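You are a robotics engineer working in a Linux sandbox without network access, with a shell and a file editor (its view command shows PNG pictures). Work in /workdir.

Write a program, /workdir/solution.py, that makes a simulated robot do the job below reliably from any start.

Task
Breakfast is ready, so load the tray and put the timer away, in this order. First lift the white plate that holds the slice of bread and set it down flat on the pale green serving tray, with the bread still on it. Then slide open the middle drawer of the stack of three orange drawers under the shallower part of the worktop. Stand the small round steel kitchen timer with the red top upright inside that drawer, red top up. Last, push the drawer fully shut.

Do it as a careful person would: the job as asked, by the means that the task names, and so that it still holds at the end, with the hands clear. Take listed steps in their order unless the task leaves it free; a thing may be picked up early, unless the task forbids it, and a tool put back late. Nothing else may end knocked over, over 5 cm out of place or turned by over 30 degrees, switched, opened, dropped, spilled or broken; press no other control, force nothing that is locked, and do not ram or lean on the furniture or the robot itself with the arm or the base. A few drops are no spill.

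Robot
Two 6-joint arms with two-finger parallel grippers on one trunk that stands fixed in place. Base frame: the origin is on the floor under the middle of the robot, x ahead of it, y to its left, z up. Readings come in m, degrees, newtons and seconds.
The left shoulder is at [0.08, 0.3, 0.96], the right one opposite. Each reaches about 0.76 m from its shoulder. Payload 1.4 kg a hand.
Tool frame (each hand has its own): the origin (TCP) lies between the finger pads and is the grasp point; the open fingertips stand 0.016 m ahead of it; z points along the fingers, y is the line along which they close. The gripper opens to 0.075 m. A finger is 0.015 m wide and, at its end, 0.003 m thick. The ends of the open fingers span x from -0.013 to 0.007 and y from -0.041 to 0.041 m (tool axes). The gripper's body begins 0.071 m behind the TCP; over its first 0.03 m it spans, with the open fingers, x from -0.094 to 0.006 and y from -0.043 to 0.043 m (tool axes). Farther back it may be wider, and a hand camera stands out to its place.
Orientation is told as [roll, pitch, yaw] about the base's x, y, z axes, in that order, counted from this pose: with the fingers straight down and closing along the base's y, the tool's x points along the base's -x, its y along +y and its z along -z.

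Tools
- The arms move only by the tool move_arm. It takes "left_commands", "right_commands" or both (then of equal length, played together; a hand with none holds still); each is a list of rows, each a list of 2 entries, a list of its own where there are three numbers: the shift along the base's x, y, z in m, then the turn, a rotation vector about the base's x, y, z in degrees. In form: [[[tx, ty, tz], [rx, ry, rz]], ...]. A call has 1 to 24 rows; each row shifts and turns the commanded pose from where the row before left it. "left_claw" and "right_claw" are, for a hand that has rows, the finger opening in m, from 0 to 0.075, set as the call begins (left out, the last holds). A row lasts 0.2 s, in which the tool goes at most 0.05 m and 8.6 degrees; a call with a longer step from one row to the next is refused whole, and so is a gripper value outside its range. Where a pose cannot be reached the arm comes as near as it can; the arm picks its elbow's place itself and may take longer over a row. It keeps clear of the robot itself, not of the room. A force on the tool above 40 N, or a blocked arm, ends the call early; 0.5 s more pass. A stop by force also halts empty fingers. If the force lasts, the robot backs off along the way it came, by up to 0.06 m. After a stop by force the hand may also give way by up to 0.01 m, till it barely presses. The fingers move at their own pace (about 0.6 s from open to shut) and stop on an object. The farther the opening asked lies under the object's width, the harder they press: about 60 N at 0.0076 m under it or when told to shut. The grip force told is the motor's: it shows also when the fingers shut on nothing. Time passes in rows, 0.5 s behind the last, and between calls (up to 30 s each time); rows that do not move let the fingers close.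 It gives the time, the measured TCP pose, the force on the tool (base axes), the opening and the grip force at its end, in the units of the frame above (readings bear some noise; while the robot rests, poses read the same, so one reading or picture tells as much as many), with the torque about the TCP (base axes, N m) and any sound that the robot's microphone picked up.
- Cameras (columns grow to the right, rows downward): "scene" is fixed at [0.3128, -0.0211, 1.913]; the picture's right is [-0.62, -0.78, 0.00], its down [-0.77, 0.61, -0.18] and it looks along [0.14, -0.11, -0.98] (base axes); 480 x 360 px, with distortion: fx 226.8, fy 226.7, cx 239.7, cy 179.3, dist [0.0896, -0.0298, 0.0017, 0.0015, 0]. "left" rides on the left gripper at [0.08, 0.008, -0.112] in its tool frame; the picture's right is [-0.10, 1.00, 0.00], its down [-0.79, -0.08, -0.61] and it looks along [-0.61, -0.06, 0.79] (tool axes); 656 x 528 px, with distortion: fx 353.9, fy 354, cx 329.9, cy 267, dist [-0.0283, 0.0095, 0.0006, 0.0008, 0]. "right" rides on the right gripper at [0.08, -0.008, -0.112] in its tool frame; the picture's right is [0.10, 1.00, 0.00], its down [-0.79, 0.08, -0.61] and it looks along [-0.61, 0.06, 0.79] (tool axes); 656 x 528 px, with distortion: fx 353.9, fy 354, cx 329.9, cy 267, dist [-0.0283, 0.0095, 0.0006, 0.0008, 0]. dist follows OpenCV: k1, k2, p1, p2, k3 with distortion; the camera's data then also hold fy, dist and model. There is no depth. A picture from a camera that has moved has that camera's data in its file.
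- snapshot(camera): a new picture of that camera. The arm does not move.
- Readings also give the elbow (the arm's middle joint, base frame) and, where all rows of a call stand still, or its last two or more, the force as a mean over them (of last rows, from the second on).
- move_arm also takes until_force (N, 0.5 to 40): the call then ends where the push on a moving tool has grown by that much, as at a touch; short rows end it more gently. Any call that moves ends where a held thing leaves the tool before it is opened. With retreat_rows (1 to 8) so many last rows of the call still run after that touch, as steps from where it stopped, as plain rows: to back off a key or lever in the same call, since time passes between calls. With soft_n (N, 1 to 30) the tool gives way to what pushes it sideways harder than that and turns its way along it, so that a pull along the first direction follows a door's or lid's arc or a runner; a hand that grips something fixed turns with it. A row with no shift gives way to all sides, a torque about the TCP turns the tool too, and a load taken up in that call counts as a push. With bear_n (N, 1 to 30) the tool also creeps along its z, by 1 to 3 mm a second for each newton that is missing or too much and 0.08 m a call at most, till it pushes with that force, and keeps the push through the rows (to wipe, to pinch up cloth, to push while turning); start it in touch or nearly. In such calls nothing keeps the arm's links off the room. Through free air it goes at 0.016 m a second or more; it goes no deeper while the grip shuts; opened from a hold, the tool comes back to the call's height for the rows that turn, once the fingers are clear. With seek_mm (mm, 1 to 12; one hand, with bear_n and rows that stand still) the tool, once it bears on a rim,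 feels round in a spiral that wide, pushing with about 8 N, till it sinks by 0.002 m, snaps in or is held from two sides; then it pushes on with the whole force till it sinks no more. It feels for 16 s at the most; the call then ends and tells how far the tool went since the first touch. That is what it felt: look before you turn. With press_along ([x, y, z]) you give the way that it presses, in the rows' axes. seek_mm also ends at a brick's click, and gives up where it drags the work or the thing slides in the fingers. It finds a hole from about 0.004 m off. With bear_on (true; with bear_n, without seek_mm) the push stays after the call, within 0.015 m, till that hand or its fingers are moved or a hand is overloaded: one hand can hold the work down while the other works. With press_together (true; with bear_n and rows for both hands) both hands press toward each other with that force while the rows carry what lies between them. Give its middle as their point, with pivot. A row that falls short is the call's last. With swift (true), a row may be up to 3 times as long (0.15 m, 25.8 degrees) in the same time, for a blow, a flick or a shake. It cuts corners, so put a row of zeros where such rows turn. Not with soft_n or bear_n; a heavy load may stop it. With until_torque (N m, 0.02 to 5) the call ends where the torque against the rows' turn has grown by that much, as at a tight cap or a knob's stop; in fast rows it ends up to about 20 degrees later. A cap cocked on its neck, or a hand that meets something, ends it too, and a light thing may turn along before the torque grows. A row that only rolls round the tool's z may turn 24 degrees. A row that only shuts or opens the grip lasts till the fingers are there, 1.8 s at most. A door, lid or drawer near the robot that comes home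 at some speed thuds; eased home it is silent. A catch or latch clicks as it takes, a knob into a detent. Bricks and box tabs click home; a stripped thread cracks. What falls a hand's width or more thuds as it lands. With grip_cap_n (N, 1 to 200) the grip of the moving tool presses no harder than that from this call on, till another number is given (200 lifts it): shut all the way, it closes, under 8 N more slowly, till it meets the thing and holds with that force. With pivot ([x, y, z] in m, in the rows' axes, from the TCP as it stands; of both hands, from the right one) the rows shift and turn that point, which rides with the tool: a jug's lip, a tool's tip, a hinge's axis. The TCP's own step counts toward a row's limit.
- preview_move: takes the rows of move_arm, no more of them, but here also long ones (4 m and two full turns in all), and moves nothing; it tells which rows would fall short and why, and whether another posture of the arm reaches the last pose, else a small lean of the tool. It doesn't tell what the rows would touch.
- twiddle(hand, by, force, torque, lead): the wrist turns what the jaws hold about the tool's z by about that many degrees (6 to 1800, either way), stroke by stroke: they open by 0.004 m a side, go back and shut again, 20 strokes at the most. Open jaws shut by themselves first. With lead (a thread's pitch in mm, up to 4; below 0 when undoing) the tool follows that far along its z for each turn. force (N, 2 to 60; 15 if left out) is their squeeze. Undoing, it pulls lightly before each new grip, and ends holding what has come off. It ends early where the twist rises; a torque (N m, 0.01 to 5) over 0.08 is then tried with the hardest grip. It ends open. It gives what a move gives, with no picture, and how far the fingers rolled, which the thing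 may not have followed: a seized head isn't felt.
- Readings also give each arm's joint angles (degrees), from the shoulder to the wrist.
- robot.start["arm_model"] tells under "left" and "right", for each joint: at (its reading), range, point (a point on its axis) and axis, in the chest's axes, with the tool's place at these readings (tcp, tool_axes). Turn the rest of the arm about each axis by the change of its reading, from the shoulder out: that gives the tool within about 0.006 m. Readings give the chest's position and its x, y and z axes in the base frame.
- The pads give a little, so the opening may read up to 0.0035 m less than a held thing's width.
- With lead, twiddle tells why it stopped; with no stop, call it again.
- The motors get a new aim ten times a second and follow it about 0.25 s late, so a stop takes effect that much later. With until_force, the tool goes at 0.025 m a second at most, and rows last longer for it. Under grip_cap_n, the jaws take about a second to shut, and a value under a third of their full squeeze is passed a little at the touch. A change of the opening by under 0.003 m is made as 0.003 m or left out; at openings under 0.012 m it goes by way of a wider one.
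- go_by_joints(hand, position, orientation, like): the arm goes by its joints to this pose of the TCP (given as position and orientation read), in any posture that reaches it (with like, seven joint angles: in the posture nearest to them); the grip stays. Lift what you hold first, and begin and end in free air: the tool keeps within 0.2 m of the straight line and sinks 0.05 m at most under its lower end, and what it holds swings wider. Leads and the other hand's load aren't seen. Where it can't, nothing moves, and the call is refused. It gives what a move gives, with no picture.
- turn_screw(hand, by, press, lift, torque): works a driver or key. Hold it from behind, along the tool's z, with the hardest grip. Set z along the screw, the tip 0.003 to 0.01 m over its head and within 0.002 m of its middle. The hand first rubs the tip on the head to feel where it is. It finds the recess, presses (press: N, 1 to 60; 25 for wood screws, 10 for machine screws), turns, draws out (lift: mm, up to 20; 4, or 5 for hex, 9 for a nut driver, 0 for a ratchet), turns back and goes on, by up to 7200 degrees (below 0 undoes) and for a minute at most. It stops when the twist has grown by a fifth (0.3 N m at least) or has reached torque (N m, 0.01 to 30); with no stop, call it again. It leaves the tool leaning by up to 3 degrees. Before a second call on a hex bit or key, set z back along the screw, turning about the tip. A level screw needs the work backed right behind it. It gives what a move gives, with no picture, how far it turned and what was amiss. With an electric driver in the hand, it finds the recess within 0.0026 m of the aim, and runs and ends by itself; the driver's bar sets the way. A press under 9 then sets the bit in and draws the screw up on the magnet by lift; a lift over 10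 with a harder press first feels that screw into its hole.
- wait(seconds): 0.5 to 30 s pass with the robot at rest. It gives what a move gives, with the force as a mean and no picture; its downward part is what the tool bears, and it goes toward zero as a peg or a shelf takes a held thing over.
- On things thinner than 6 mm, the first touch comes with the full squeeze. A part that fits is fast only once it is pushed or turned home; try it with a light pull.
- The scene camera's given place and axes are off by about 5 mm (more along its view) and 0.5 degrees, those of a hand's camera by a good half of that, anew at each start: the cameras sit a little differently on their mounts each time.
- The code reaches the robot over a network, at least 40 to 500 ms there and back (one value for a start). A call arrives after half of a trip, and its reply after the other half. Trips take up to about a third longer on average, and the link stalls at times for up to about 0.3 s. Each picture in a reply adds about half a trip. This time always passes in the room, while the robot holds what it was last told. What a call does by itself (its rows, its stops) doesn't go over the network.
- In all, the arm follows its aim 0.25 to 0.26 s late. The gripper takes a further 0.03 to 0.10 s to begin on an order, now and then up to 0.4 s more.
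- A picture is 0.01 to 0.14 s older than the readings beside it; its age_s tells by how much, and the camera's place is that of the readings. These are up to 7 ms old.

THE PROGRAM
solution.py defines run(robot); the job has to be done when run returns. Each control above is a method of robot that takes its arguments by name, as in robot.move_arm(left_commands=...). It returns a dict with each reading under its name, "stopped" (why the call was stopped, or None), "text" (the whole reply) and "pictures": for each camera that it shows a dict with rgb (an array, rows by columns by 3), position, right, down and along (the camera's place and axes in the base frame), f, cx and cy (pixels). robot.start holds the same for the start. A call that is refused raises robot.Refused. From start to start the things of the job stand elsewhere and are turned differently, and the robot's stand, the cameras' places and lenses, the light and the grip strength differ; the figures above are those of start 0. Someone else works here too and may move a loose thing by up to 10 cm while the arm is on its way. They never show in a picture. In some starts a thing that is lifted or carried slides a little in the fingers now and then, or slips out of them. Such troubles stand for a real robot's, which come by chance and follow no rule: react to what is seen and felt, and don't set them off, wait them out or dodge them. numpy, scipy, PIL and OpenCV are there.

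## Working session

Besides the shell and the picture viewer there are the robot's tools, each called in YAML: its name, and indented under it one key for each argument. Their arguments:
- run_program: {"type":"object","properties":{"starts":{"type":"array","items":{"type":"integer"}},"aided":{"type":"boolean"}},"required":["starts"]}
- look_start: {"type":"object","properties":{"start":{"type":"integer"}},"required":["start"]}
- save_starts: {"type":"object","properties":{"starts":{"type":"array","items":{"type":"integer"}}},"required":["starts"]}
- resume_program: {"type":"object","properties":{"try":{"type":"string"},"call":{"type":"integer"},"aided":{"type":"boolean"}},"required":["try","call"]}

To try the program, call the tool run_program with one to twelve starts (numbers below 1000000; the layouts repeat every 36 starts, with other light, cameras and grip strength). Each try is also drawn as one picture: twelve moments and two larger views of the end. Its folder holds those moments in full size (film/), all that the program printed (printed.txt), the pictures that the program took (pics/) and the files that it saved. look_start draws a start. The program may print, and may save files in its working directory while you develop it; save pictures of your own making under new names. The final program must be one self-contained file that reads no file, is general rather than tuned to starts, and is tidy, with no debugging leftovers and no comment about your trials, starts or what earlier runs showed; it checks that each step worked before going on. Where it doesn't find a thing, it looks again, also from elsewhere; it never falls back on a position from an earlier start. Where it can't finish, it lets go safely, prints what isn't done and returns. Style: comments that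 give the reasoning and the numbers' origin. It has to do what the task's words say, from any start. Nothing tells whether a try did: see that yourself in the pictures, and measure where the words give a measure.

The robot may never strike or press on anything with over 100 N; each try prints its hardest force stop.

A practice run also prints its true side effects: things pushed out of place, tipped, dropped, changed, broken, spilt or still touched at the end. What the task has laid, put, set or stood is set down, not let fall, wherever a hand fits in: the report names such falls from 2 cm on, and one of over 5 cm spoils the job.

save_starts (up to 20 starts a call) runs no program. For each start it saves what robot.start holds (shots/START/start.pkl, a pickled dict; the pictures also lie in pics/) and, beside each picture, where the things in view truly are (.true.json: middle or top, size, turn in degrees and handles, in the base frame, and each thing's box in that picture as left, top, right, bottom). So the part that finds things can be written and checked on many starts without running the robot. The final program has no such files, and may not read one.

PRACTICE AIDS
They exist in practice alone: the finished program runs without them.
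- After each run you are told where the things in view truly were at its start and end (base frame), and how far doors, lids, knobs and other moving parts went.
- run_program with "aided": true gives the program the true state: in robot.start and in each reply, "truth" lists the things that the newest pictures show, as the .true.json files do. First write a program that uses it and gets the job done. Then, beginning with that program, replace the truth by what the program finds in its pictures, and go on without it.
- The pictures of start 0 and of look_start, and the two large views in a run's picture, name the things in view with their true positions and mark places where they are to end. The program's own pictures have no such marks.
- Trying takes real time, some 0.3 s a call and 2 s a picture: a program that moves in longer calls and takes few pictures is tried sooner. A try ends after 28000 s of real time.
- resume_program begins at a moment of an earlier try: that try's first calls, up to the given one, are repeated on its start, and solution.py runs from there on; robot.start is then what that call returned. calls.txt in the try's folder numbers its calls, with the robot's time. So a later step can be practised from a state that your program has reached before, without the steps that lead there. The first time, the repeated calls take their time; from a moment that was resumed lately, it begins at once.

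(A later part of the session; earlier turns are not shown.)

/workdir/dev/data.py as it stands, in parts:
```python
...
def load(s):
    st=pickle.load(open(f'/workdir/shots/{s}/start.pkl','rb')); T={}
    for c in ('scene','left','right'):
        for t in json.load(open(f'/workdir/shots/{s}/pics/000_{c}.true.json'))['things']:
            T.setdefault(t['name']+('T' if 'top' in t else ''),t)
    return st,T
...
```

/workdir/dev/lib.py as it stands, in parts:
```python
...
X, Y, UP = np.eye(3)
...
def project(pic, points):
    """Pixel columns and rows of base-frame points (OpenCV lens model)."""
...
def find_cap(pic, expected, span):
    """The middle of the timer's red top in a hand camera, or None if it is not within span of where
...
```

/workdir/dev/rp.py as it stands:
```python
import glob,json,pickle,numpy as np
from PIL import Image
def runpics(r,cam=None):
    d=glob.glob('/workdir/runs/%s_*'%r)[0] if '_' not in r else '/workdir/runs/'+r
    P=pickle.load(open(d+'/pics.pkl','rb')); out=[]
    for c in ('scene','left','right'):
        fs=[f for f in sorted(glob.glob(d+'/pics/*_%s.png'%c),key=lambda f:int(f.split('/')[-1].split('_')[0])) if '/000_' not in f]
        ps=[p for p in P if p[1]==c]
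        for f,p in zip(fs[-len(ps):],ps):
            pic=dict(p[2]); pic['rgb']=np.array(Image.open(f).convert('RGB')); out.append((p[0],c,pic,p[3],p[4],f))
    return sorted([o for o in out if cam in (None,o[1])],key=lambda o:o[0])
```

run_program:
  starts: [3024,3025,3027,3028,3044,3049,3050,3051,3052,3053,3055,3059]
  aided: true

```text
start 3024: the program ran to its end; ended at 330 s after 210 calls; force stops 0; side effects: none; picture: runs/044_start3024/film.png
truly, at the start (base frame, m): side plate middle [0.7, -0.21, 0.924], turned -90.0 degrees; serving tray top [0.69, -0.5, 0.917], turned 6.0 degrees; linen drawer middle [0.863, 0.192, 0.535], slid to 0.0 (shut 0.0, open 0.4); kitchen timer middle [0.545, -0.11, 0.931], turned -90.0 degrees; dial middle [0.545, -0.11, 0.962], turned to 0.0 degrees (shut 0.0, open 355.0); slice of bread middle [0.699, -0.21, 0.927]; utensil drawer middle [0.707, -0.333, 0.767], slid to 0.0 (shut 0.0, open 0.4); disposal switch middle [0.68, 0.483, 0.77], turned to -7.0 degrees (shut -7.0, open 7.0); serving tray middle [0.69, -0.5, 0.923], turned 5.0 degrees
truly, at the end (base frame, m): side plate middle [0.731, -0.49, 0.927], turned -107.0 degrees; serving tray top [0.69, -0.5, 0.917], turned 6.0 degrees; linen drawer middle [0.863, 0.192, 0.535], slid to 0.0 (shut 0.0, open 0.4); kitchen timer middle [0.923, 0.182, 0.47], turned -94.0 degrees
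truly, parts that move: linen drawer slides from 0 (shut) to 400 (open) mm: 0 at the start, 0 to 367.4 on the way, 0 at the end; dial turns from 0 (shut) to 355 (open) degrees: 0 at the start, 0 to 0.4 on the way, 0.4 at the end; utensil drawer slides from 0 (shut) to 400 (open) mm: 0 at the start, 0 to 0 on the way, 0 at the end; disposal switch turns from -7 (shut) to 7 (open) degrees: -7 at the start, -7 to -7 on the way, -7 at the end; kettle switch turns from 0 (shut) to 14 (open) degrees: 0 at the start, 0 to 0 on the way, 0 at the end; tea drawer slides from 0 (shut) to 400 (open) mm: 0 at the start, 0 to 0 on the way, 0 at the end; kettle lid turns from 0 (shut) to 82 (open) degrees: -0 at the start, -0 to -0 on the way, -0 at the end; cutlery drawer slides from 0 (shut) to 400 (open) mm: 0 at the start, 0 to 0 on the way, -0 at the end

start 3025: the program ran to its end; ended at 340 s after 222 calls; force stops 0; side effects: none; picture: runs/044_start3025/film.png
truly, at the start (base frame, m): side plate middle [0.65, 0.14, 0.924], turned -90.0 degrees; serving tray top [0.689, -0.156, 0.917], turned -178.0 degrees; linen drawer middle [0.813, 0.542, 0.535], slid to 0.0 (shut 0.0, open 0.4); dial middle [0.495, 0.24, 0.962], turned to 0.0 degrees (shut 0.0, open 355.0); serving tray middle [0.689, -0.156, 0.923], turned -179.0 degrees; tea drawer middle [0.657, -0.49, 0.767], slid to 0.0 (shut 0.0, open 0.4); slice of bread middle [0.649, 0.14, 0.927]; saucer middle [0.57, -0.65, 0.924], turned -90.0 degrees; tea bag middle [0.57, -0.65, 0.924], turned -90.0 degrees; tea bag middle [0.57, -0.65, 0.932], turned -65.0 degrees; utensil drawer middle [0.657, 0.017, 0.767], slid to 0.0 (shut 0.0, open 0.4)
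truly, at the end (base frame, m): side plate middle [0.719, -0.146, 0.927], turned -107.0 degrees; serving tray top [0.689, -0.156, 0.917], turned -178.0 degrees; linen drawer middle [0.813, 0.542, 0.535], slid to 0.0 (shut 0.0, open 0.4); kitchen timer middle [0.831, 0.541, 0.47], turned -47.0 degrees
truly, parts that move: linen drawer slides from 0 (shut) to 400 (open) mm: 0 at the start, 0 to 372 on the way, 0 at the end; dial turns from 0 (shut) to 355 (open) degrees: 0 at the start, 0 to 0.6 on the way, 0.6 at the end; tea drawer slides from 0 (shut) to 400 (open) mm: 0 at the start, 0 to 0 on the way, 0 at the end; utensil drawer slides from 0 (shut) to 400 (open) mm: 0 at the start, 0 to 0 on the way, 0 at the end; kettle switch turns from 0 (shut) to 14 (open) degrees: 0 at the start, 0 to 0 on the way, 0 at the end; kettle lid turns from 0 (shut) to 82 (open) degrees: -0 at the start, -0 to -0 on the way, -0 at the end; cutlery drawer slides from 0 (shut) to 400 (open) mm: 0 at the start, 0 to 0 on the way, -0 at the end; disposal switch turns from -7 (shut) to 7 (open) degrees: -7 at the start, -7 to -7 on the way, -7 at the end

start 3027: the program ran to its end; ended at 384 s after 195 calls; force stops 0; side effects: none; picture: runs/044_start3027/film.png
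truly, at the start (base frame, m): side plate middle [0.417, -0.502, 0.924], turned -135.0 degrees; serving tray top [0.24, -0.735, 0.917], turned -43.0 degrees; linen drawer middle [0.816, -0.333, 0.535], slid to 0.0 (shut 0.0, open 0.4); kitchen timer middle [0.378, -0.322, 0.931], turned -135.0 degrees; serving tray middle [0.24, -0.735, 0.923], turned -44.0 degrees; utensil drawer middle [0.335, -0.595, 0.767], slid to 0.0 (shut 0.0, open 0.4); slice of bread middle [0.416, -0.502, 0.927]; kettle switch middle [0.4, -0.877, 0.952], turned to 0.0 degrees (shut 0.0, open 14.0); dial middle [0.378, -0.322, 0.962], turned to 0.0 degrees (shut 0.0, open 355.0); kettle middle [0.485, -0.929, 1.028], turned -135.0 degrees; kettle base middle [0.508, -0.907, 0.925], turned -135.0 degrees; tea drawer middle [-0.024, -0.953, 0.767], slid to 0.0 (shut 0.0, open 0.4)
truly, at the end (base frame, m): side plate middle [0.268, -0.755, 0.927], turned -149.0 degrees; serving tray top [0.24, -0.735, 0.917], turned -43.0 degrees; linen drawer middle [0.816, -0.333, 0.535], slid to 0.0 (shut 0.0, open 0.4); serving tray middle [0.24, -0.735, 0.923], turned -44.0 degrees; slice of bread middle [0.272, -0.756, 0.93]; utensil drawer middle [0.335, -0.595, 0.767], slid to 0.0 (shut 0.0, open 0.4); kettle switch middle [0.4, -0.877, 0.952], turned to 0.0 degrees (shut 0.0, open 14.0)
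truly, parts that move: linen drawer slides from 0 (shut) to 400 (open) mm: 0 at the start, 0 to 373.8 on the way, 0 at the end; utensil drawer slides from 0 (shut) to 400 (open) mm: 0 at the start, 0 to 0 on the way, 0 at the end; kettle switch turns from 0 (shut) to 14 (open) degrees: 0 at the start, 0 to 0 on the way, 0 at the end; dial turns from 0 (shut) to 355 (open) degrees: 0 at the start, 0 to 0 on the way, 0 at the end; tea drawer slides from 0 (shut) to 400 (open) mm: 0 at the start, 0 to 0 on the way, 0 at the end; kettle lid turns from 0 (shut) to 82 (open) degrees: -0 at the start, -0 to -0 on the way, -0 at the end; kitchen scale tare button slides from 0 (shut) to 2 (open) mm: -0 at the start, -0 to -0 on the way, -0 at the end; cutlery drawer slides from 0 (shut) to 400 (open) mm: 0 at the start, 0 to 0 on the way, -0 at the end

start 3028: the program ran to its end; ended at 333 s after 203 calls; force stops 0; side effects: none; picture: runs/044_start3028/film.png
truly, at the start (base frame, m): side plate middle [0.65, -0.26, 0.924], turned -90.0 degrees; serving tray top [0.643, -0.574, 0.917], turned 5.0 degrees; linen drawer middle [0.813, 0.142, 0.535], slid to 0.0 (shut 0.0, open 0.4); kitchen timer middle [0.495, -0.16, 0.931], turned -90.0 degrees; dial middle [0.495, -0.16, 0.962], turned to 0.0 degrees (shut 0.0, open 355.0); slice of bread middle [0.649, -0.26, 0.927]; utensil drawer middle [0.657, -0.383, 0.767], slid to 0.0 (shut 0.0, open 0.4); serving tray middle [0.643, -0.574, 0.923], turned 4.0 degrees
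truly, at the end (base frame, m): side plate middle [0.679, -0.57, 0.927], turned -106.0 degrees; serving tray top [0.643, -0.574, 0.917], turned 5.0 degrees; linen drawer middle [0.813, 0.142, 0.535], slid to 0.0 (shut 0.0, open 0.4); kitchen timer middle [0.868, 0.149, 0.47], turned -78.0 degrees
truly, parts that move: linen drawer slides from 0 (shut) to 400 (open) mm: 0 at the start, 0 to 342.2 on the way, 0 at the end; dial turns from 0 (shut) to 355 (open) degrees: 0 at the start, 0 to 1.6 on the way, 1 at the end; utensil drawer slides from 0 (shut) to 400 (open) mm: 0 at the start, 0 to 0 on the way, 0 at the end; kettle switch turns from 0 (shut) to 14 (open) degrees: 0 at the start, 0 to 0 on the way, 0 at the end; kitchen scale tare button slides from 0 (shut) to 2 (open) mm: -0 at the start, -0 to -0 on the way, -0 at the end; cutlery drawer slides from 0 (shut) to 400 (open) mm: 0 at the start, 0 to 0 on the way, -0 at the end; pan drawer slides from 0 (shut) to 400 (open) mm: 0 at the start, 0 to 0 on the way, 0 at the end

start 3044: the program ran to its end; ended at 212 s after 131 calls; force stops 0; side effects: timer tipped; timer was dropped, not set down; timer doesn't lie flat; picture: runs/044_start3044/film.png
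truly, at the start (base frame, m): side plate middle [0.6, -0.26, 0.924], turned -90.0 degrees; serving tray top [0.634, -0.606, 0.917], turned 5.0 degrees; linen drawer middle [0.763, 0.142, 0.535], slid to 0.0 (shut 0.0, open 0.4); kitchen timer middle [0.445, -0.16, 0.931], turned -90.0 degrees; dial middle [0.445, -0.16, 0.962], turned to 0.0 degrees (shut 0.0, open 355.0); slice of bread middle [0.599, -0.26, 0.927]; utensil drawer middle [0.607, -0.383, 0.767], slid to 0.0 (shut 0.0, open 0.4); cutlery drawer middle [0.766, 0.142, 0.767], slid to 0.0 (shut 0.0, open 0.4)
truly, at the end (base frame, m): side plate middle [0.669, -0.603, 0.927], turned -106.0 degrees; serving tray top [0.634, -0.606, 0.917], turned 5.0 degrees; linen drawer middle [0.461, 0.142, 0.535], slid to 0.302 (shut 0.0, open 0.4); kitchen timer middle [0.478, 0.187, 0.482], turned -112.0 degrees; inside of the linen drawer top [0.508, 0.142, 0.449], turned -90.0 degrees
truly, parts that move: linen drawer slides from 0 (shut) to 400 (open) mm: 0 at the start, 0 to 302.8 on the way, 302 at the end; dial turns from 0 (shut) to 355 (open) degrees: 0 at the start, 0 to 0 on the way, 0 at the end; utensil drawer slides from 0 (shut) to 400 (open) mm: 0 at the start, 0 to 0 on the way, 0 at the end; cutlery drawer slides from 0 (shut) to 400 (open) mm: 0 at the start, 0 to 0 on the way, -0 at the end; kettle switch turns from 0 (shut) to 14 (open) degrees: 0 at the start, 0 to 0 on the way, 0 at the end; kitchen scale tare button slides from 0 (shut) to 2 (open) mm: -0 at the start, -0 to -0 on the way, -0 at the end; kettle lid turns from 0 (shut) to 82 (open) degrees: -0 at the start, -0 to -0 on the way, -0 at the end; pan drawer slides from 0 (shut) to 400 (open) mm: 0 at the start, 0 to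 0 on the way, 0 at the end
Not done: timer in the drawer, drawer shut (the upright timer was not found).

start 3049: the program ran to its end; ended at 272 s after 165 calls; force stops 0; side effects: timer was dropped, not set down; kitchen timer was let fall 47 cm into its place; picture: runs/044_start3049/film.png
truly, at the start (base frame, m): side plate middle [0.65, -0.26, 0.924], turned -90.0 degrees; serving tray top [0.687, -0.54, 0.917], turned -2.0 degrees; linen drawer middle [0.813, 0.142, 0.535], slid to 0.0 (shut 0.0, open 0.4); kitchen timer middle [0.495, -0.16, 0.931], turned -90.0 degrees; dial middle [0.495, -0.16, 0.962], turned to 0.0 degrees (shut 0.0, open 355.0); slice of bread middle [0.649, -0.26, 0.927]; utensil drawer middle [0.657, -0.383, 0.767], slid to 0.0 (shut 0.0, open 0.4); serving tray middle [0.687, -0.54, 0.923], turned -3.0 degrees
truly, at the end (base frame, m): side plate middle [0.74, -0.542, 0.927], turned -107.0 degrees; serving tray top [0.687, -0.54, 0.917], turned -2.0 degrees; linen drawer middle [0.813, 0.142, 0.535], slid to -0.0 (shut 0.0, open 0.4); kitchen timer middle [0.774, -0.01, 0.466], turned -81.0 degrees
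truly, parts that move: linen drawer slides from 0 (shut) to 400 (open) mm: 0 at the start, 0 to 362.3 on the way, -0 at the end; dial turns from 0 (shut) to 355 (open) degrees: 0 at the start, 0 to 0 on the way, 0 at the end; utensil drawer slides from 0 (shut) to 400 (open) mm: 0 at the start, 0 to 0 on the way, 0 at the end; kettle switch turns from 0 (shut) to 14 (open) degrees: 0 at the start, 0 to 0 on the way, 0 at the end; tea drawer slides from 0 (shut) to 400 (open) mm: 0 at the start, 0 to 0 on the way, 0 at the end; kettle lid turns from 0 (shut) to 82 (open) degrees: -0 at the start, -0 to -0 on the way, -0 at the end; disposal switch turns from -7 (shut) to 7 (open) degrees: -7 at the start, -7 to -7 on the way, -7 at the end; cutlery drawer slides from 0 (shut) to 400 (open) mm: 0 at the start, 0 to 0 on the way, -0 at the end

start 3050: the program ran to its end; ended at 408 s after 241 calls; force stops 0; side effects: none; picture: runs/044_start3050/film.png
truly, at the start (base frame, m): side plate middle [0.65, -0.26, 0.924], turned -90.0 degrees; serving tray top [0.685, -0.561, 0.917], turned 2.0 degrees; linen drawer middle [0.813, 0.142, 0.535], slid to 0.0 (shut 0.0, open 0.4); kitchen timer middle [0.495, -0.16, 0.931], turned -90.0 degrees; dial middle [0.495, -0.16, 0.962], turned to 0.0 degrees (shut 0.0, open 355.0); slice of bread middle [0.649, -0.26, 0.927]; utensil drawer middle [0.657, -0.383, 0.767], slid to 0.0 (shut 0.0, open 0.4); disposal switch middle [0.63, 0.433, 0.77], turned to -7.0 degrees (shut -7.0, open 7.0); serving tray middle [0.685, -0.561, 0.923], turned 1.0 degrees
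truly, at the end (base frame, m): side plate middle [0.714, -0.558, 0.927], turned -107.0 degrees; serving tray top [0.685, -0.561, 0.917], turned 2.0 degrees; linen drawer middle [0.813, 0.142, 0.535], slid to 0.0 (shut 0.0, open 0.4); kitchen timer middle [0.882, 0.144, 0.47], turned -65.0 degrees
truly, parts that move: linen drawer slides from 0 (shut) to 400 (open) mm: 0 at the start, 0 to 356 on the way, 0 at the end; dial turns from 0 (shut) to 355 (open) degrees: 0 at the start, 0 to 0 on the way, 0 at the end; utensil drawer slides from 0 (shut) to 400 (open) mm: 0 at the start, 0 to 0 on the way, 0 at the end; disposal switch turns from -7 (shut) to 7 (open) degrees: -7 at the start, -7 to -7 on the way, -7 at the end; kettle switch turns from 0 (shut) to 14 (open) degrees: 0 at the start, 0 to 0 on the way, 0 at the end; tea drawer slides from 0 (shut) to 400 (open) mm: 0 at the start, 0 to 0 on the way, 0 at the end; kitchen scale tare button slides from 0 (shut) to 2 (open) mm: -0 at the start, -0 to -0 on the way, -0 at the end; cutlery drawer slides from 0 (shut) to 400 (open) mm: 0 at the start, 0 to 0 on the way, -0 at the end

start 3051: the program ran to its end; ended at 304 s after 191 calls; force stops 0; side effects: none; picture: runs/044_start3051/film.png
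truly, at the start (base frame, m): side plate middle [0.65, -0.26, 0.924], turned -90.0 degrees; serving tray top [0.672, -0.579, 0.917], turned -2.0 degrees; linen drawer middle [0.813, 0.142, 0.535], slid to 0.0 (shut 0.0, open 0.4); kitchen timer middle [0.495, -0.16, 0.931], turned -90.0 degrees; dial middle [0.495, -0.16, 0.962], turned to 0.0 degrees (shut 0.0, open 355.0); slice of bread middle [0.649, -0.26, 0.927]; utensil drawer middle [0.657, -0.383, 0.767], slid to 0.0 (shut 0.0, open 0.4); serving tray middle [0.672, -0.579, 0.923], turned -3.0 degrees
truly, at the end (base frame, m): side plate middle [0.707, -0.581, 0.927], turned -107.0 degrees; serving tray top [0.672, -0.579, 0.917], turned -2.0 degrees; linen drawer middle [0.813, 0.142, 0.535], slid to 0.0 (shut 0.0, open 0.4); kitchen timer middle [0.904, 0.14, 0.47], turned -62.0 degrees
truly, parts that move: linen drawer slides from 0 (shut) to 400 (open) mm: 0 at the start, 0 to 365.1 on the way, 0 at the end; dial turns from 0 (shut) to 355 (open) degrees: 0 at the start, 0 to 0 on the way, 0 at the end; utensil drawer slides from 0 (shut) to 400 (open) mm: 0 at the start, 0 to 0 on the way, 0 at the end; kettle switch turns from 0 (shut) to 14 (open) degrees: 0 at the start, 0 to 0 on the way, 0 at the end; tea drawer slides from 0 (shut) to 400 (open) mm: 0 at the start, 0 to 0 on the way, 0 at the end; kettle lid turns from 0 (shut) to 82 (open) degrees: -0 at the start, -0 to -0 on the way, -0 at the end; disposal switch turns from -7 (shut) to 7 (open) degrees: -7 at the start, -7 to -7 on the way, -7 at the end; cutlery drawer slides from 0 (shut) to 400 (open) mm: 0 at the start, 0 to 0 on the way, -0 at the end

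start 3052: the program ran to its end; ended at 365 s after 195 calls; force stops 0; side effects: none; picture: runs/044_start3052/film.png
truly, at the start (base frame, m): side plate middle [0.65, -0.26, 0.924], turned -90.0 degrees; serving tray top [0.653, -0.562, 0.917], turned 5.0 degrees; linen drawer middle [0.813, 0.142, 0.535], slid to 0.0 (shut 0.0, open 0.4); kitchen timer middle [0.495, -0.16, 0.931], turned -90.0 degrees; dial middle [0.495, -0.16, 0.962], turned to 0.0 degrees (shut 0.0, open 355.0); slice of bread middle [0.649, -0.26, 0.927]; utensil drawer middle [0.657, -0.383, 0.767], slid to 0.0 (shut 0.0, open 0.4); serving tray middle [0.653, -0.562, 0.923], turned 4.0 degrees
truly, at the end (base frame, m): side plate middle [0.714, -0.55, 0.927], turned -102.0 degrees; serving tray top [0.653, -0.562, 0.917], turned 5.0 degrees; linen drawer middle [0.813, 0.142, 0.535], slid to 0.0 (shut 0.0, open 0.4); kitchen timer middle [0.869, 0.147, 0.47], turned -93.0 degrees
truly, parts that move: linen drawer slides from 0 (shut) to 400 (open) mm: 0 at the start, 0 to 363.4 on the way, 0 at the end; dial turns from 0 (shut) to 355 (open) degrees: 0 at the start, 0 to 0 on the way, 0 at the end; utensil drawer slides from 0 (shut) to 400 (open) mm: 0 at the start, 0 to 0 on the way, 0 at the end; kettle switch turns from 0 (shut) to 14 (open) degrees: 0 at the start, 0 to 0 on the way, 0 at the end; tea drawer slides from 0 (shut) to 400 (open) mm: 0 at the start, 0 to 0 on the way, 0 at the end; kettle lid turns from 0 (shut) to 82 (open) degrees: -0 at the start, -0 to -0 on the way, -0 at the end; disposal switch turns from -7 (shut) to 7 (open) degrees: -7 at the start, -7 to -7 on the way, -7 at the end; cutlery drawer slides from 0 (shut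) to 400 (open) mm: 0 at the start, 0 to 0 on the way, -0 at the end

start 3053: the program ran to its end; ended at 325 s after 191 calls; force stops 0; side effects: none; picture: runs/044_start3053/film.png
truly, at the start (base frame, m): side plate middle [0.65, -0.26, 0.924], turned -90.0 degrees; serving tray top [0.671, -0.58, 0.917], turned 4.0 degrees; linen drawer middle [0.813, 0.142, 0.535], slid to 0.0 (shut 0.0, open 0.4); kitchen timer middle [0.495, -0.16, 0.931], turned -90.0 degrees; dial middle [0.495, -0.16, 0.962], turned to 0.0 degrees (shut 0.0, open 355.0); slice of bread middle [0.649, -0.26, 0.927]; disposal switch middle [0.63, 0.433, 0.77], turned to -7.0 degrees (shut -7.0, open 7.0); utensil drawer middle [0.657, -0.383, 0.767], slid to 0.0 (shut 0.0, open 0.4); serving tray middle [0.671, -0.58, 0.923], turned 3.0 degrees
truly, at the end (base frame, m): side plate middle [0.7, -0.572, 0.927], turned -106.0 degrees; serving tray top [0.671, -0.58, 0.917], turned 4.0 degrees; linen drawer middle [0.813, 0.142, 0.535], slid to 0.0 (shut 0.0, open 0.4); kitchen timer middle [0.887, 0.13, 0.47], turned -95.0 degrees
truly, parts that move: linen drawer slides from 0 (shut) to 400 (open) mm: 0 at the start, 0 to 370.3 on the way, 0 at the end; dial turns from 0 (shut) to 355 (open) degrees: 0 at the start, 0 to 0 on the way, 0 at the end; disposal switch turns from -7 (shut) to 7 (open) degrees: -7 at the start, -7 to -7 on the way, -7 at the end; utensil drawer slides from 0 (shut) to 400 (open) mm: 0 at the start, 0 to 0 on the way, 0 at the end; kettle switch turns from 0 (shut) to 14 (open) degrees: 0 at the start, 0 to 0 on the way, 0 at the end; kitchen scale tare button slides from 0 (shut) to 2 (open) mm: -0 at the start, -0 to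 -0 on the way, -0 at the end; kettle lid turns from 0 (shut) to 82 (open) degrees: -0 at the start, -0 to -0 on the way, -0 at the end; cutlery drawer slides from 0 (shut) to 400 (open) mm: 0 at the start, 0 to 0 on the way, -0 at the end

start 3055: the program ran to its end; ended at 224 s after 136 calls; force stops 0; side effects: timer tipped; timer was dropped, not set down; timer doesn't lie flat; picture: runs/044_start3055/film.png
truly, at the start (base frame, m): side plate middle [0.75, -0.16, 0.924], turned -90.0 degrees; serving tray top [0.747, -0.472, 0.917], turned -7.0 degrees; linen drawer middle [0.913, 0.242, 0.535], slid to 0.0 (shut 0.0, open 0.4); kitchen timer middle [0.595, -0.06, 0.931], turned -90.0 degrees; dial middle [0.595, -0.06, 0.962], turned to 0.0 degrees (shut 0.0, open 355.0); utensil drawer middle [0.757, -0.283, 0.767], slid to 0.0 (shut 0.0, open 0.4); slice of bread middle [0.749, -0.16, 0.927]; serving tray middle [0.747, -0.472, 0.923], turned -8.0 degrees; disposal switch middle [0.73, 0.533, 0.77], turned to -7.0 degrees (shut -7.0, open 7.0)
truly, at the end (base frame, m): side plate middle [0.78, -0.475, 0.927], turned -109.0 degrees; serving tray top [0.747, -0.472, 0.917], turned -7.0 degrees; linen drawer middle [0.536, 0.242, 0.535], slid to 0.3766 (shut 0.0, open 0.4); kitchen timer middle [0.424, 0.383, 0.48], turned 108.0 degrees; inside of the linen drawer top [0.583, 0.242, 0.449], turned -90.0 degrees
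truly, parts that move: linen drawer slides from 0 (shut) to 400 (open) mm: 0 at the start, 0 to 377.3 on the way, 376.6 at the end; dial turns from 0 (shut) to 355 (open) degrees: 0 at the start, 0 to 0 on the way, 0 at the end; utensil drawer slides from 0 (shut) to 400 (open) mm: 0 at the start, 0 to 0 on the way, 0 at the end; disposal switch turns from -7 (shut) to 7 (open) degrees: -7 at the start, -7 to -7 on the way, -7 at the end; kettle switch turns from 0 (shut) to 14 (open) degrees: 0 at the start, 0 to 0 on the way, 0 at the end; tea drawer slides from 0 (shut) to 400 (open) mm: 0 at the start, 0 to 0 on the way, 0 at the end; cutlery drawer slides from 0 (shut) to 400 (open) mm: 0 at the start, 0 to 0 on the way, -0 at the end; pan drawer slides from 0 (shut) to 400 (open) mm: 0 at the start, 0 to 0 on the way, 0 at the end
Not done: timer in the drawer, drawer shut (the upright timer was not found).

start 3059: the program ran to its end; ended at 333 s after 195 calls; force stops 0; side effects: none; picture: runs/044_start3059/film.png
truly, at the start (base frame, m): side plate middle [0.65, -0.06, 0.924], turned -90.0 degrees; serving tray top [0.687, -0.409, 0.917], turned 1.0 degrees; linen drawer middle [0.813, 0.342, 0.535], slid to 0.0 (shut 0.0, open 0.4); kitchen timer middle [0.495, 0.04, 0.931], turned -90.0 degrees; dial middle [0.495, 0.04, 0.962], turned to 0.0 degrees (shut 0.0, open 355.0); utensil drawer middle [0.657, -0.183, 0.767], slid to 0.0 (shut 0.0, open 0.4); serving tray middle [0.687, -0.409, 0.923], turned 0.0 degrees; disposal switch middle [0.63, 0.633, 0.77], turned to -7.0 degrees (shut -7.0, open 7.0); slice of bread middle [0.649, -0.06, 0.927]; cutlery drawer middle [0.816, 0.342, 0.767], slid to 0.0 (shut 0.0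, open 0.4)
truly, at the end (base frame, m): side plate middle [0.744, -0.413, 0.927], turned -109.0 degrees; serving tray top [0.687, -0.409, 0.917], turned 1.0 degrees; linen drawer middle [0.813, 0.342, 0.535], slid to -0.0 (shut 0.0, open 0.4); kitchen timer middle [0.837, 0.348, 0.47], turned -40.0 degrees
truly, parts that move: linen drawer slides from 0 (shut) to 400 (open) mm: 0 at the start, 0 to 341.7 on the way, -0 at the end; dial turns from 0 (shut) to 355 (open) degrees: 0 at the start, 0 to 0 on the way, 0 at the end; utensil drawer slides from 0 (shut) to 400 (open) mm: 0 at the start, 0 to 0 on the way, 0 at the end; disposal switch turns from -7 (shut) to 7 (open) degrees: -7 at the start, -7 to -7 on the way, -7 at the end; cutlery drawer slides from 0 (shut) to 400 (open) mm: 0 at the start, 0 to 0 on the way, -0 at the end; kettle switch turns from 0 (shut) to 14 (open) degrees: 0 at the start, 0 to 0 on the way, 0 at the end; tea drawer slides from 0 (shut) to 400 (open) mm: 0 at the start, 0 to 0 on the way, 0 at the end; kettle lid turns from 0 (shut) to 82 (open) degrees: -0 at the start, -0 to -0 on the way, -0 at the end
```

```bash
cd /workdir/runs; for s in 3044 3049 3055; do sed -n '/round/,$p' 044_start$s/log.txt | grep -v '  feel' | cut -c1-150 | head -8; n=$(grep -oP '^\[\K[0-9]+(?=\] grip 0.06)' 044_start$s/log.txt | head -1); for k in 0 1 2 3 4 5 6; do grep -E "^$((n+k)) " 044_start$s/trace.txt | sed 's/move_arm//; s/q \[[^]]*\]//'; done; echo; done; for d in 04[1234]_*; do echo -n "$d "; grep -E "grip 0.06|carry|floor" $d/log.txt | awk '{w=$3; if($2=="floor") w="floor"; match($0,/\| \[[^]]*\]/); t=substr($0,RSTART,RLENGTH); split(t,a,","); gsub(/\]/,"",a[3]); match($0,/\[ ?[0-9.-]+ +[0-9.-]+ +[0-9.-]+ ?\]/); p=substr($0,RSTART+1,RLENGTH-2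); n=split(p,b," "); printf "%s:%+.0f ", w, (a[3]-b[3])*1000} END{print ""}'; done | awk '{print}' | cut -c1-150
```

```text
[107] round [-0.3722  3.206  -1.7562] 49.4839 | [0.445, -0.16, 0.931] tilt 0
[108] grip 0.0607 [ 0.455  -0.1528  0.935 ] | [0.45, -0.157, 0.931] tilt 0
[110] carry 0.0607 [ 0.4543 -0.1519  0.9616] [-0.1777 -0.5319 -1.1168 -0.0623  0.4728 -0.1879] | [0.45, -0.156, 0.957] tilt 0
[111] STOP stopped in row 10 (left hand): the held thing left the tool; the commanded pose is now the measured one 
[111] TXT heard: thud 
[113] travel left [ 80. -25. 125.  45.   0.   0.] direct 
[116] locate upright timer [0.4619 0.2068 0.452 ] 0.25 
[117] locate upright timer [0.4608 0.2065 0.452 ] 0.26 
108  left 3 t 180.8 p [0.455, -0.1528, 0.935]  F [-4.9, 4.5, -0.3] w 0.0607
109  left 4 t 182.3 p [0.4533, -0.1498, 0.954]  F [5.2, -6.3, 0.5] w 0.0607
110  left 3 t 183.5 p [0.4543, -0.1519, 0.9616]  F [-1.6, 2.0, -5.0] w 0.0607
111  left 18 t 186.6 p [0.4755, 0.0105, 0.9808]  F [-1.0, 0.7, -1.3] w 0.0
112  left 6 t 188.5 p [0.4593, 0.0288, 1.0199]  F [2.9, -2.5, 0.7] w 0.0
113  left 4 t 190.0 p [0.4611, 0.0288, 1.0644]  F [-3.5, 0.9, -2.0] w 0.0
114  left 22 t 195.3 p [0.1034, 0.5573, 0.997]  F [1.8, 1.9, 0.8] w 0.0

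[109] round [-1.2139 -0.0677  0.4148] 49.9179 | [0.495, -0.16, 0.931] tilt 0
[110] grip 0.0608 [ 0.5017 -0.1633  0.9313] | [0.495, -0.16, 0.931] tilt 0
[111] carry 0.0604 [ 0.5017 -0.1632  0.956 ] [ 0.0169 -0.6399  0.3515 -0.2578  0.1905 -0.1147] | [0.493, -0.158, 0.931] tilt 0
[112] STOP stopped in row 12 (left hand): the held thing left the tool; the commanded pose is now the measured one 
[112] TXT heard: thud 
[114] travel left [ 80. -25. 125.  45.   0.   0.] direct 
[117] locate upright timer [0.4102 0.0014 0.452 ] 0.56 
[117] travel left [-39.  26. 121.  41.  -6.  52.] direct 
110  left 3 t 179.6 p [0.5017, -0.1633, 0.9313]  F [2.7, -2.4, 2.6] w 0.0608
111  left 4 t 181.4 p [0.5017, -0.1632, 0.956]  F [-4.6, 5.6, 0.3] w 0.0604
112  left 18 t 184.8 p [0.5206, 0.0387, 0.9702]  F [-0.4, 0.9, -0.4] w 0.0
113  left 6 t 186.6 p [0.4913, 0.0543, 0.9976]  F [4.5, -0.2, -0.4] w 0.0
114  left 4 t 188.0 p [0.4909, 0.0551, 1.0533]  F [-4.6, 3.1, -3.2] w 0.0
115  left 22 t 193.2 p [0.1047, 0.5579, 0.9988]  F [1.3, -0.2, 1.7] w 0.0
116 go_by_joints left 0 t 194.0 p [0.1049, 0.5574, 0.9967]  F [-0.1, -0.4, 1.0] w 0.0

[110] round [-1.098   0.0239 -2.986 ] 39.3185 | [0.595, -0.06, 0.931] tilt 0
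[111] grip 0.0609 [ 0.5963 -0.0659  0.9362] | [0.593, -0.063, 0.931] tilt 0
[115] carry 0.0609 [ 0.5952 -0.0662  0.9649] [ 0.0632 -1.7648  1.4938 -1.5132 -0.3615 -0.2773] | [0.592, -0.063, 0.958] tilt 1
[116] STOP stopped in row 11 (left hand): the held thing left the tool; the commanded pose is now the measured one 
[116] TXT heard: thud 
[118] travel left [ 80. -25. 125.  45.   0.   0.] direct 
[121] locate upright timer [0.3983 0.3865 0.452 ] 0.13 
[122] locate upright timer [0.3998 0.3807 0.452 ] 0.14 
111  left 3 t 191.2 p [0.5963, -0.0659, 0.9362]  F [1.9, -1.7, 2.7] w 0.0609
112  left 4 t 192.8 p [0.5937, -0.0628, 0.9524]  F [-9.1, 6.2, -3.1] w 0.0609
113  left 3 t 194.0 p [0.5988, -0.0686, 0.9775]  F [4.2, -2.5, -0.3] w 0.0609
114  left 3 t 195.3 p [0.5949, -0.0632, 0.9558]  F [-9.1, 4.8, -5.1] w 0.0609
115  left 3 t 196.6 p [0.5952, -0.0662, 0.9649]  F [6.3, -3.9, -1.8] w 0.0609
116  left 16 t 199.9 p [0.5672, 0.1102, 0.9786]  F [-0.8, 0.9, -0.8] w 0.0
117  left 6 t 201.8 p [0.5431, 0.1336, 1.0107]  F [4.3, -1.0, 1.0] w 0.0

041_start1008 0.061:+7 0.061:+7 0.061:+6 0.061:+6 floor:+8 0.0609:-5 0.0609:-6 0.0609:-4 0.0609:-3 floor:-2 
041_start1009 0.0607:-10 0.0607:-11 0.0607:-10 0.0607:-8 floor:-5 
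041_start1011 0.0609:+0 0.0609:-0 0.0609:-1 0.0609:-3 floor:-1 
041_start1012 0.0612:-5 0.0612:-5 0.0612:-4 0.0612:-2 floor:-2 
041_start1013 0.0605:-6 0.0605:-7 0.0605:-7 0.0605:-6 floor:-5 
041_start1021 0.0608:+11 0.0608:+11 0.0608:+13 0.0608:+16 floor:+11 
041_start1028 0.0611:-4 0.0611:-6 0.0611:+0 0.0611:+2 floor:+3 
041_start1032 0.0599:-13 0.0599:-10 0.0599:-7 floor:-6 
042_start2022 0.0608:-5 0.0608:-6 0.0606:-8 0.0606:-6 floor:-7 
042_start2023 0.061:-3 0.061:-4 0.061:+1 0.061:+4 floor:+5 
042_start2024 0.0608:-19 0.0608:-18 0.0608:-15 0.0606:-16 floor:-20 
042_start2025 0.061:+1 0.061:-1 0.0605:+3 0.0605:+6 floor:+6 
042_start2026 0.061:-19 0.061:-22 0.0608:-25 0.0606:-24 floor:-24 
042_start2027 0.0608:-4 0.0608:-6 0.0608:-6 0.0608:-6 floor:-4 0.0612:-15 0.0612:-39 0.0608:-13 0.0604:-12 floor:-13 
042_start2028 0.0604:+6 0.0604:+5 0.0604:+8 0.0604:+9 floor:+10 
042_start2030 0.0607:-5 0.0607:-6 0.0607:-2 0.0607:+0 floor:+1 
042_start2031 
042_start2032 0.0608:+5 0.0608:+4 0.0608:+3 0.0608:+5 floor:+5 
042_start2033 0.0607:-19 0.0607:-19 0.0607:-15 0.0607:-13 floor:-13 
042_start2034 0.061:-7 0.061:-9 0.061:-3 0.061:-3 floor:-3 
043_start2018 0.0606:-7 0.0606:-7 0.0606:-5 0.0606:-5 floor:-4 
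043_start2024 0.0604:-18 0.0604:-20 0.0604:-14 0.0604:-12 floor:-12 
043_start2027 0.0604:-18 0.0604:-21 0.0604:-15 0.0604:-16 floor:-15 
043_start2031 0.061:+3 0.061:+0 0.061:+0 0.061:+1 floor:+2 0.0599:-7 0.0571:-42 0.0571:-41 floor:-41 
043_start2035 0.0603:+2 0.0603:+1 0.0603:+5 0.0603:+7 floor:+8 
043_start2037 0.0607:-23 0.0607:-24 0.0607:-17 0.0607:-16 floor:-16 
043_start2038 0.0606:+6 0.0606:+5 0.0606:+10 0.0606:+7 floor:+8 
043_start2039 0.0611:-12 0.0607:-18 
043_start2041 0.0607:-3 0.0607:-4 0.0607:+1 0.0607:+532 floor:+3 
043_start2047 0.0605:-4 0.0605:-6 0.0605:-1 0.0605:-2 floor:-1 
044_start3024 0.061:-1 0.061:-2 0.061:-0 0.061:+2 floor:+3 
044_start3025 0.0598:-14 0.0598:-13 0.0598:-11 floor:-10 
044_start3027 0.0609:+1 0.0609:-0 0.0609:-2 0.0609:-1 floor:-1 
044_start3028 0.0608:-7 0.0608:-8 0.0608:-6 0.0608:-3 floor:-3 
044_start3044 0.0607:-4 0.0607:-5 
044_start3049 0.0608:-0 0.0604:-25 
044_start3050 0.0608:+13 0.0608:+12 0.0606:+14 0.0605:+12 floor:+13 
044_start3051 0.0605:-8 0.0605:-10 0.0605:-5 0.0605:-5 floor:-5 
044_start3052 0.061:-11 0.061:-12 0.061:-6 0.061:-5 floor:-4 
044_start3053 0.0608:+3 0.0608:+2 0.0608:+7 0.0604:+4 floor:+4 
044_start3055 0.0609:-5 0.0609:-7 
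044_start3059 0.0609:-4 0.0609:-6 0.0605:-14 0.0605:-14 floor:-12 
```

```bash
cd /workdir/dev; python3 - <<'EOF'
import pickle
P=pickle.load(open('/workdir/runs/044_start3055/pics.pkl','rb'))
T=P[-1][4]
for k,v in T.items():
    if any(w in k for w in('timer','dial','linen','towel')): print(k,{a:b for a,b in v.items() if a not in('name','box')})
print([(p[0],p[1]) for p in P[-9:]])
EOF
python3 - <<'EOF'
import sys; sys.path.insert(0,'/workdir/dev')
from rp import runpics
from PIL import Image
import numpy as np
rows=[]
for r in ('043_start2039','044_start3044','044_start3055'):
    P=runpics(r); sc=[p for p in P if p[1]=='scene'][-1]; L=[p for p in P if p[1]=='left'][-3:]
    a=Image.fromarray(sc[2]['rgb']).resize((440,330)); row=[np.array(a)]+[np.array(Image.fromarray(p[2]['rgb']).resize((410,330))) for p in L[:2]]
    rows.append(np.hstack(row))
Image.fromarray(np.vstack(rows)).save('/workdir/pics/t.png')
EOF
```

```text
linen drawer {'centre': [0.536, 0.242, 0.535], 'handles': [[0.351, 0.242, 0.692]], 'moves': 'slides', 'axis': [-1.0, 0.0, 0.0], 'now': 0.3766, 'shut_open': [0.0, 0.4]}
kitchen timer {'centre': [0.424, 0.383, 0.48], 'size': [0.062, 0.062, 0.034], 'yaw': 108.0, 'tilt': 90, 'foot_top_z': [0.436, 0.524]}
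dial {'centre': [0.592, -0.063, 0.988], 'moves': 'turns', 'axis': [-0.01, 0.01, -1.0], 'pivot': [0.592, -0.063, 0.98], 'now': 0.0, 'shut_open': [0.0, 355.0]}
inside of the linen drawerT {'top': [0.583, 0.242, 0.449], 'size': [0.368, 0.41], 'yaw': -90.0}
[(109, 'left'), (121, 'scene'), (122, 'scene'), (124, 'left'), (126, 'left'), (128, 'left'), (131, 'right'), (133, 'right'), (135, 'right')]
```

View /workdir/pics/t.png

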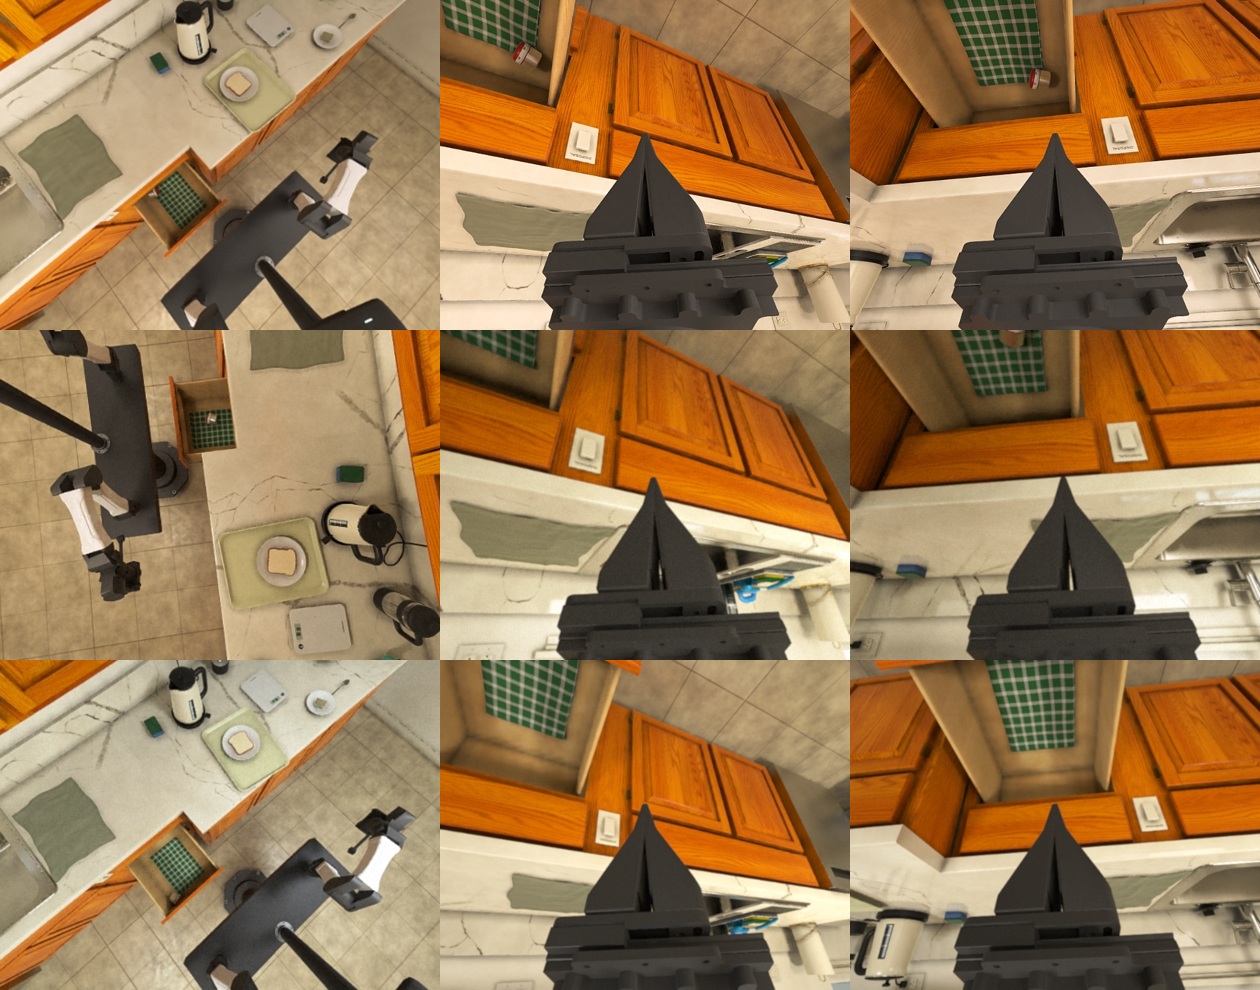

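```bash
cd /workdir/dev; cat > /tmp/v.py <<'EOF'
import sys; sys.path.insert(0,'/workdir/dev')
from lib import *; from rp import runpics
from PIL import Image
ims=[]
for r,k in (('044_start3025',0),('044_start3025',2),('044_start3051',1),('044_start3051',2)):
    o=[p for p in runpics(r) if p[1]=='left'][-3:][k]
    pic=o[2]; c=find_cap(pic,np.array(o[4]['kitchen timer']['centre'])+(0,0,0.04),0.1); u,v=project(pic,c-0.025*UP); u,v=int(u),int(v)
    a=np.ascontiguousarray(pic['rgb']); a=np.pad(a,((150,150),(150,150),(0,0)))[v+40:v+260,u+40:u+260]
    a=np.uint8(255*(a/255.)**0.7)
    ims.append(cv2.resize(a[::-1,::-1],None,fx=1.5,fy=1.5,interpolation=cv2.INTER_CUBIC))
Image.fromarray(np.hstack(ims)).save('/workdir/pics/t.png')
EOF
python3 /tmp/v.py
```

```text
(no output)
```

View /workdir/pics/t.png

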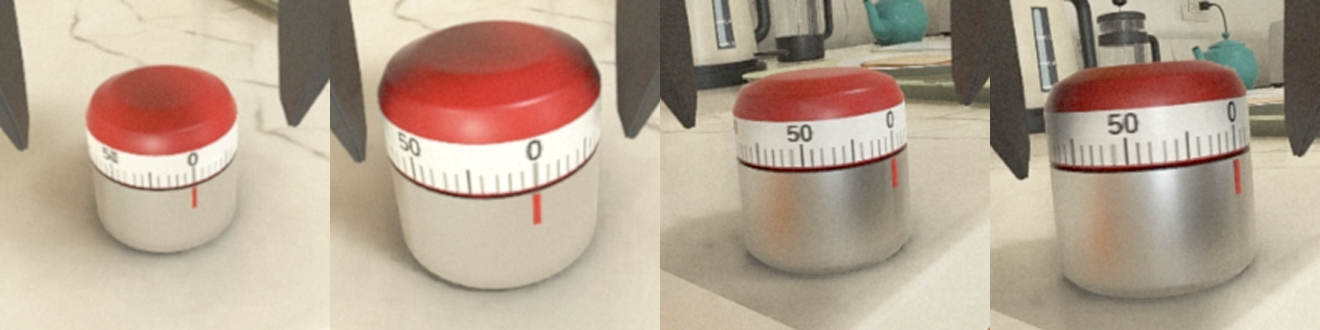

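```bash
cd /workdir/dev; ls; wc -l p*.py dbg.py; cat build.sh; cat p0_head.py
```

```text
an4.py
an5.py
base.py
build.sh
data.py
dbg.py
e1.py
e2.py
e3.py
e4.py
e5.py
e6.py
e7.py
e8.py
e9.py
ed.py
lib.py
mont.py
p0_head.py
p1_arm.py
p2_see.py
p3_plan.py
p4_job.py
plot.py
r1.py
reach.py
rp.py
see.py
side.py
sm.sh
t1.py
t2.py
t3.py
t4.py
t5.py
t6.py
t7.py
t8.py
tall.sh
tsee.py
   35 p0_head.py
  235 p1_arm.py
  201 p2_see.py
   45 p3_plan.py
  626 p4_job.py
   12 plot.py
   39 dbg.py
 1193 total
cd /workdir/dev
cat p0_head.py p1_arm.py p2_see.py p3_plan.py p4_job.py dbg.py > lib.py
if [ "$1" = final ]; then cat p0_head.py p1_arm.py p2_see.py p3_plan.py p4_job.py | grep -v '#D$' > ../solution.py; else cat lib.py $1 > ../solution.py; fi
python3 -m py_compile ../solution.py
"""Set the plate on the tray, open the middle drawer, stand the timer in it and shut it again.

The scene camera gives the places to about 1 cm. The hand cameras refine the plate and the timer
relative to the fingers, and the drawer is found by touch.
"""
import itertools

import cv2
import numpy as np
from scipy.spatial.transform import Rotation

X, Y, UP = np.eye(3)

# The furniture, measured in the pictures and by touch. The kitchen frame lies on the floor under
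# the outer corner of the worktop's step, with x into the cabinets and y to the left.
WORKTOP, SLAB = 0.914, 0.038            # height and thickness of the stone
STEP = 0.152                            # the shallower part's edge
FRONT, MIDDLE = 0.174, 0.249            # face and middle of the drawer stack
PANEL, PANEL_TOP = 0.021, 0.680         # the middle drawer's front: thickness and top edge
GAP = 0.022                             # the slit above it, its only handle
DRAWER_FLOOR = 0.452                    # with the towel that lies in it

# The things, measured in the pictures.
PLATE_RADIUS, PLATE_TOP = 0.1, 0.934
RIM_SLOPE, PLATE_WEIGHT = 21, 4.1       # degrees; N, from the arm's sag under it
TRAY_HALF, TRAY_TOP, TRAY_FLOOR = (0.2, 0.154), 0.933, 0.917
TIMER_RADIUS, TIMER_HEIGHT = 0.031, 0.064
CAP_RADIUS, CAP_HEIGHT = 0.0303, 0.058  # the red top: radius, and its middle above the foot
TIMER_WEIGHT = 1.0


class Unfinished(Exception):
    """A step cannot be completed."""
```

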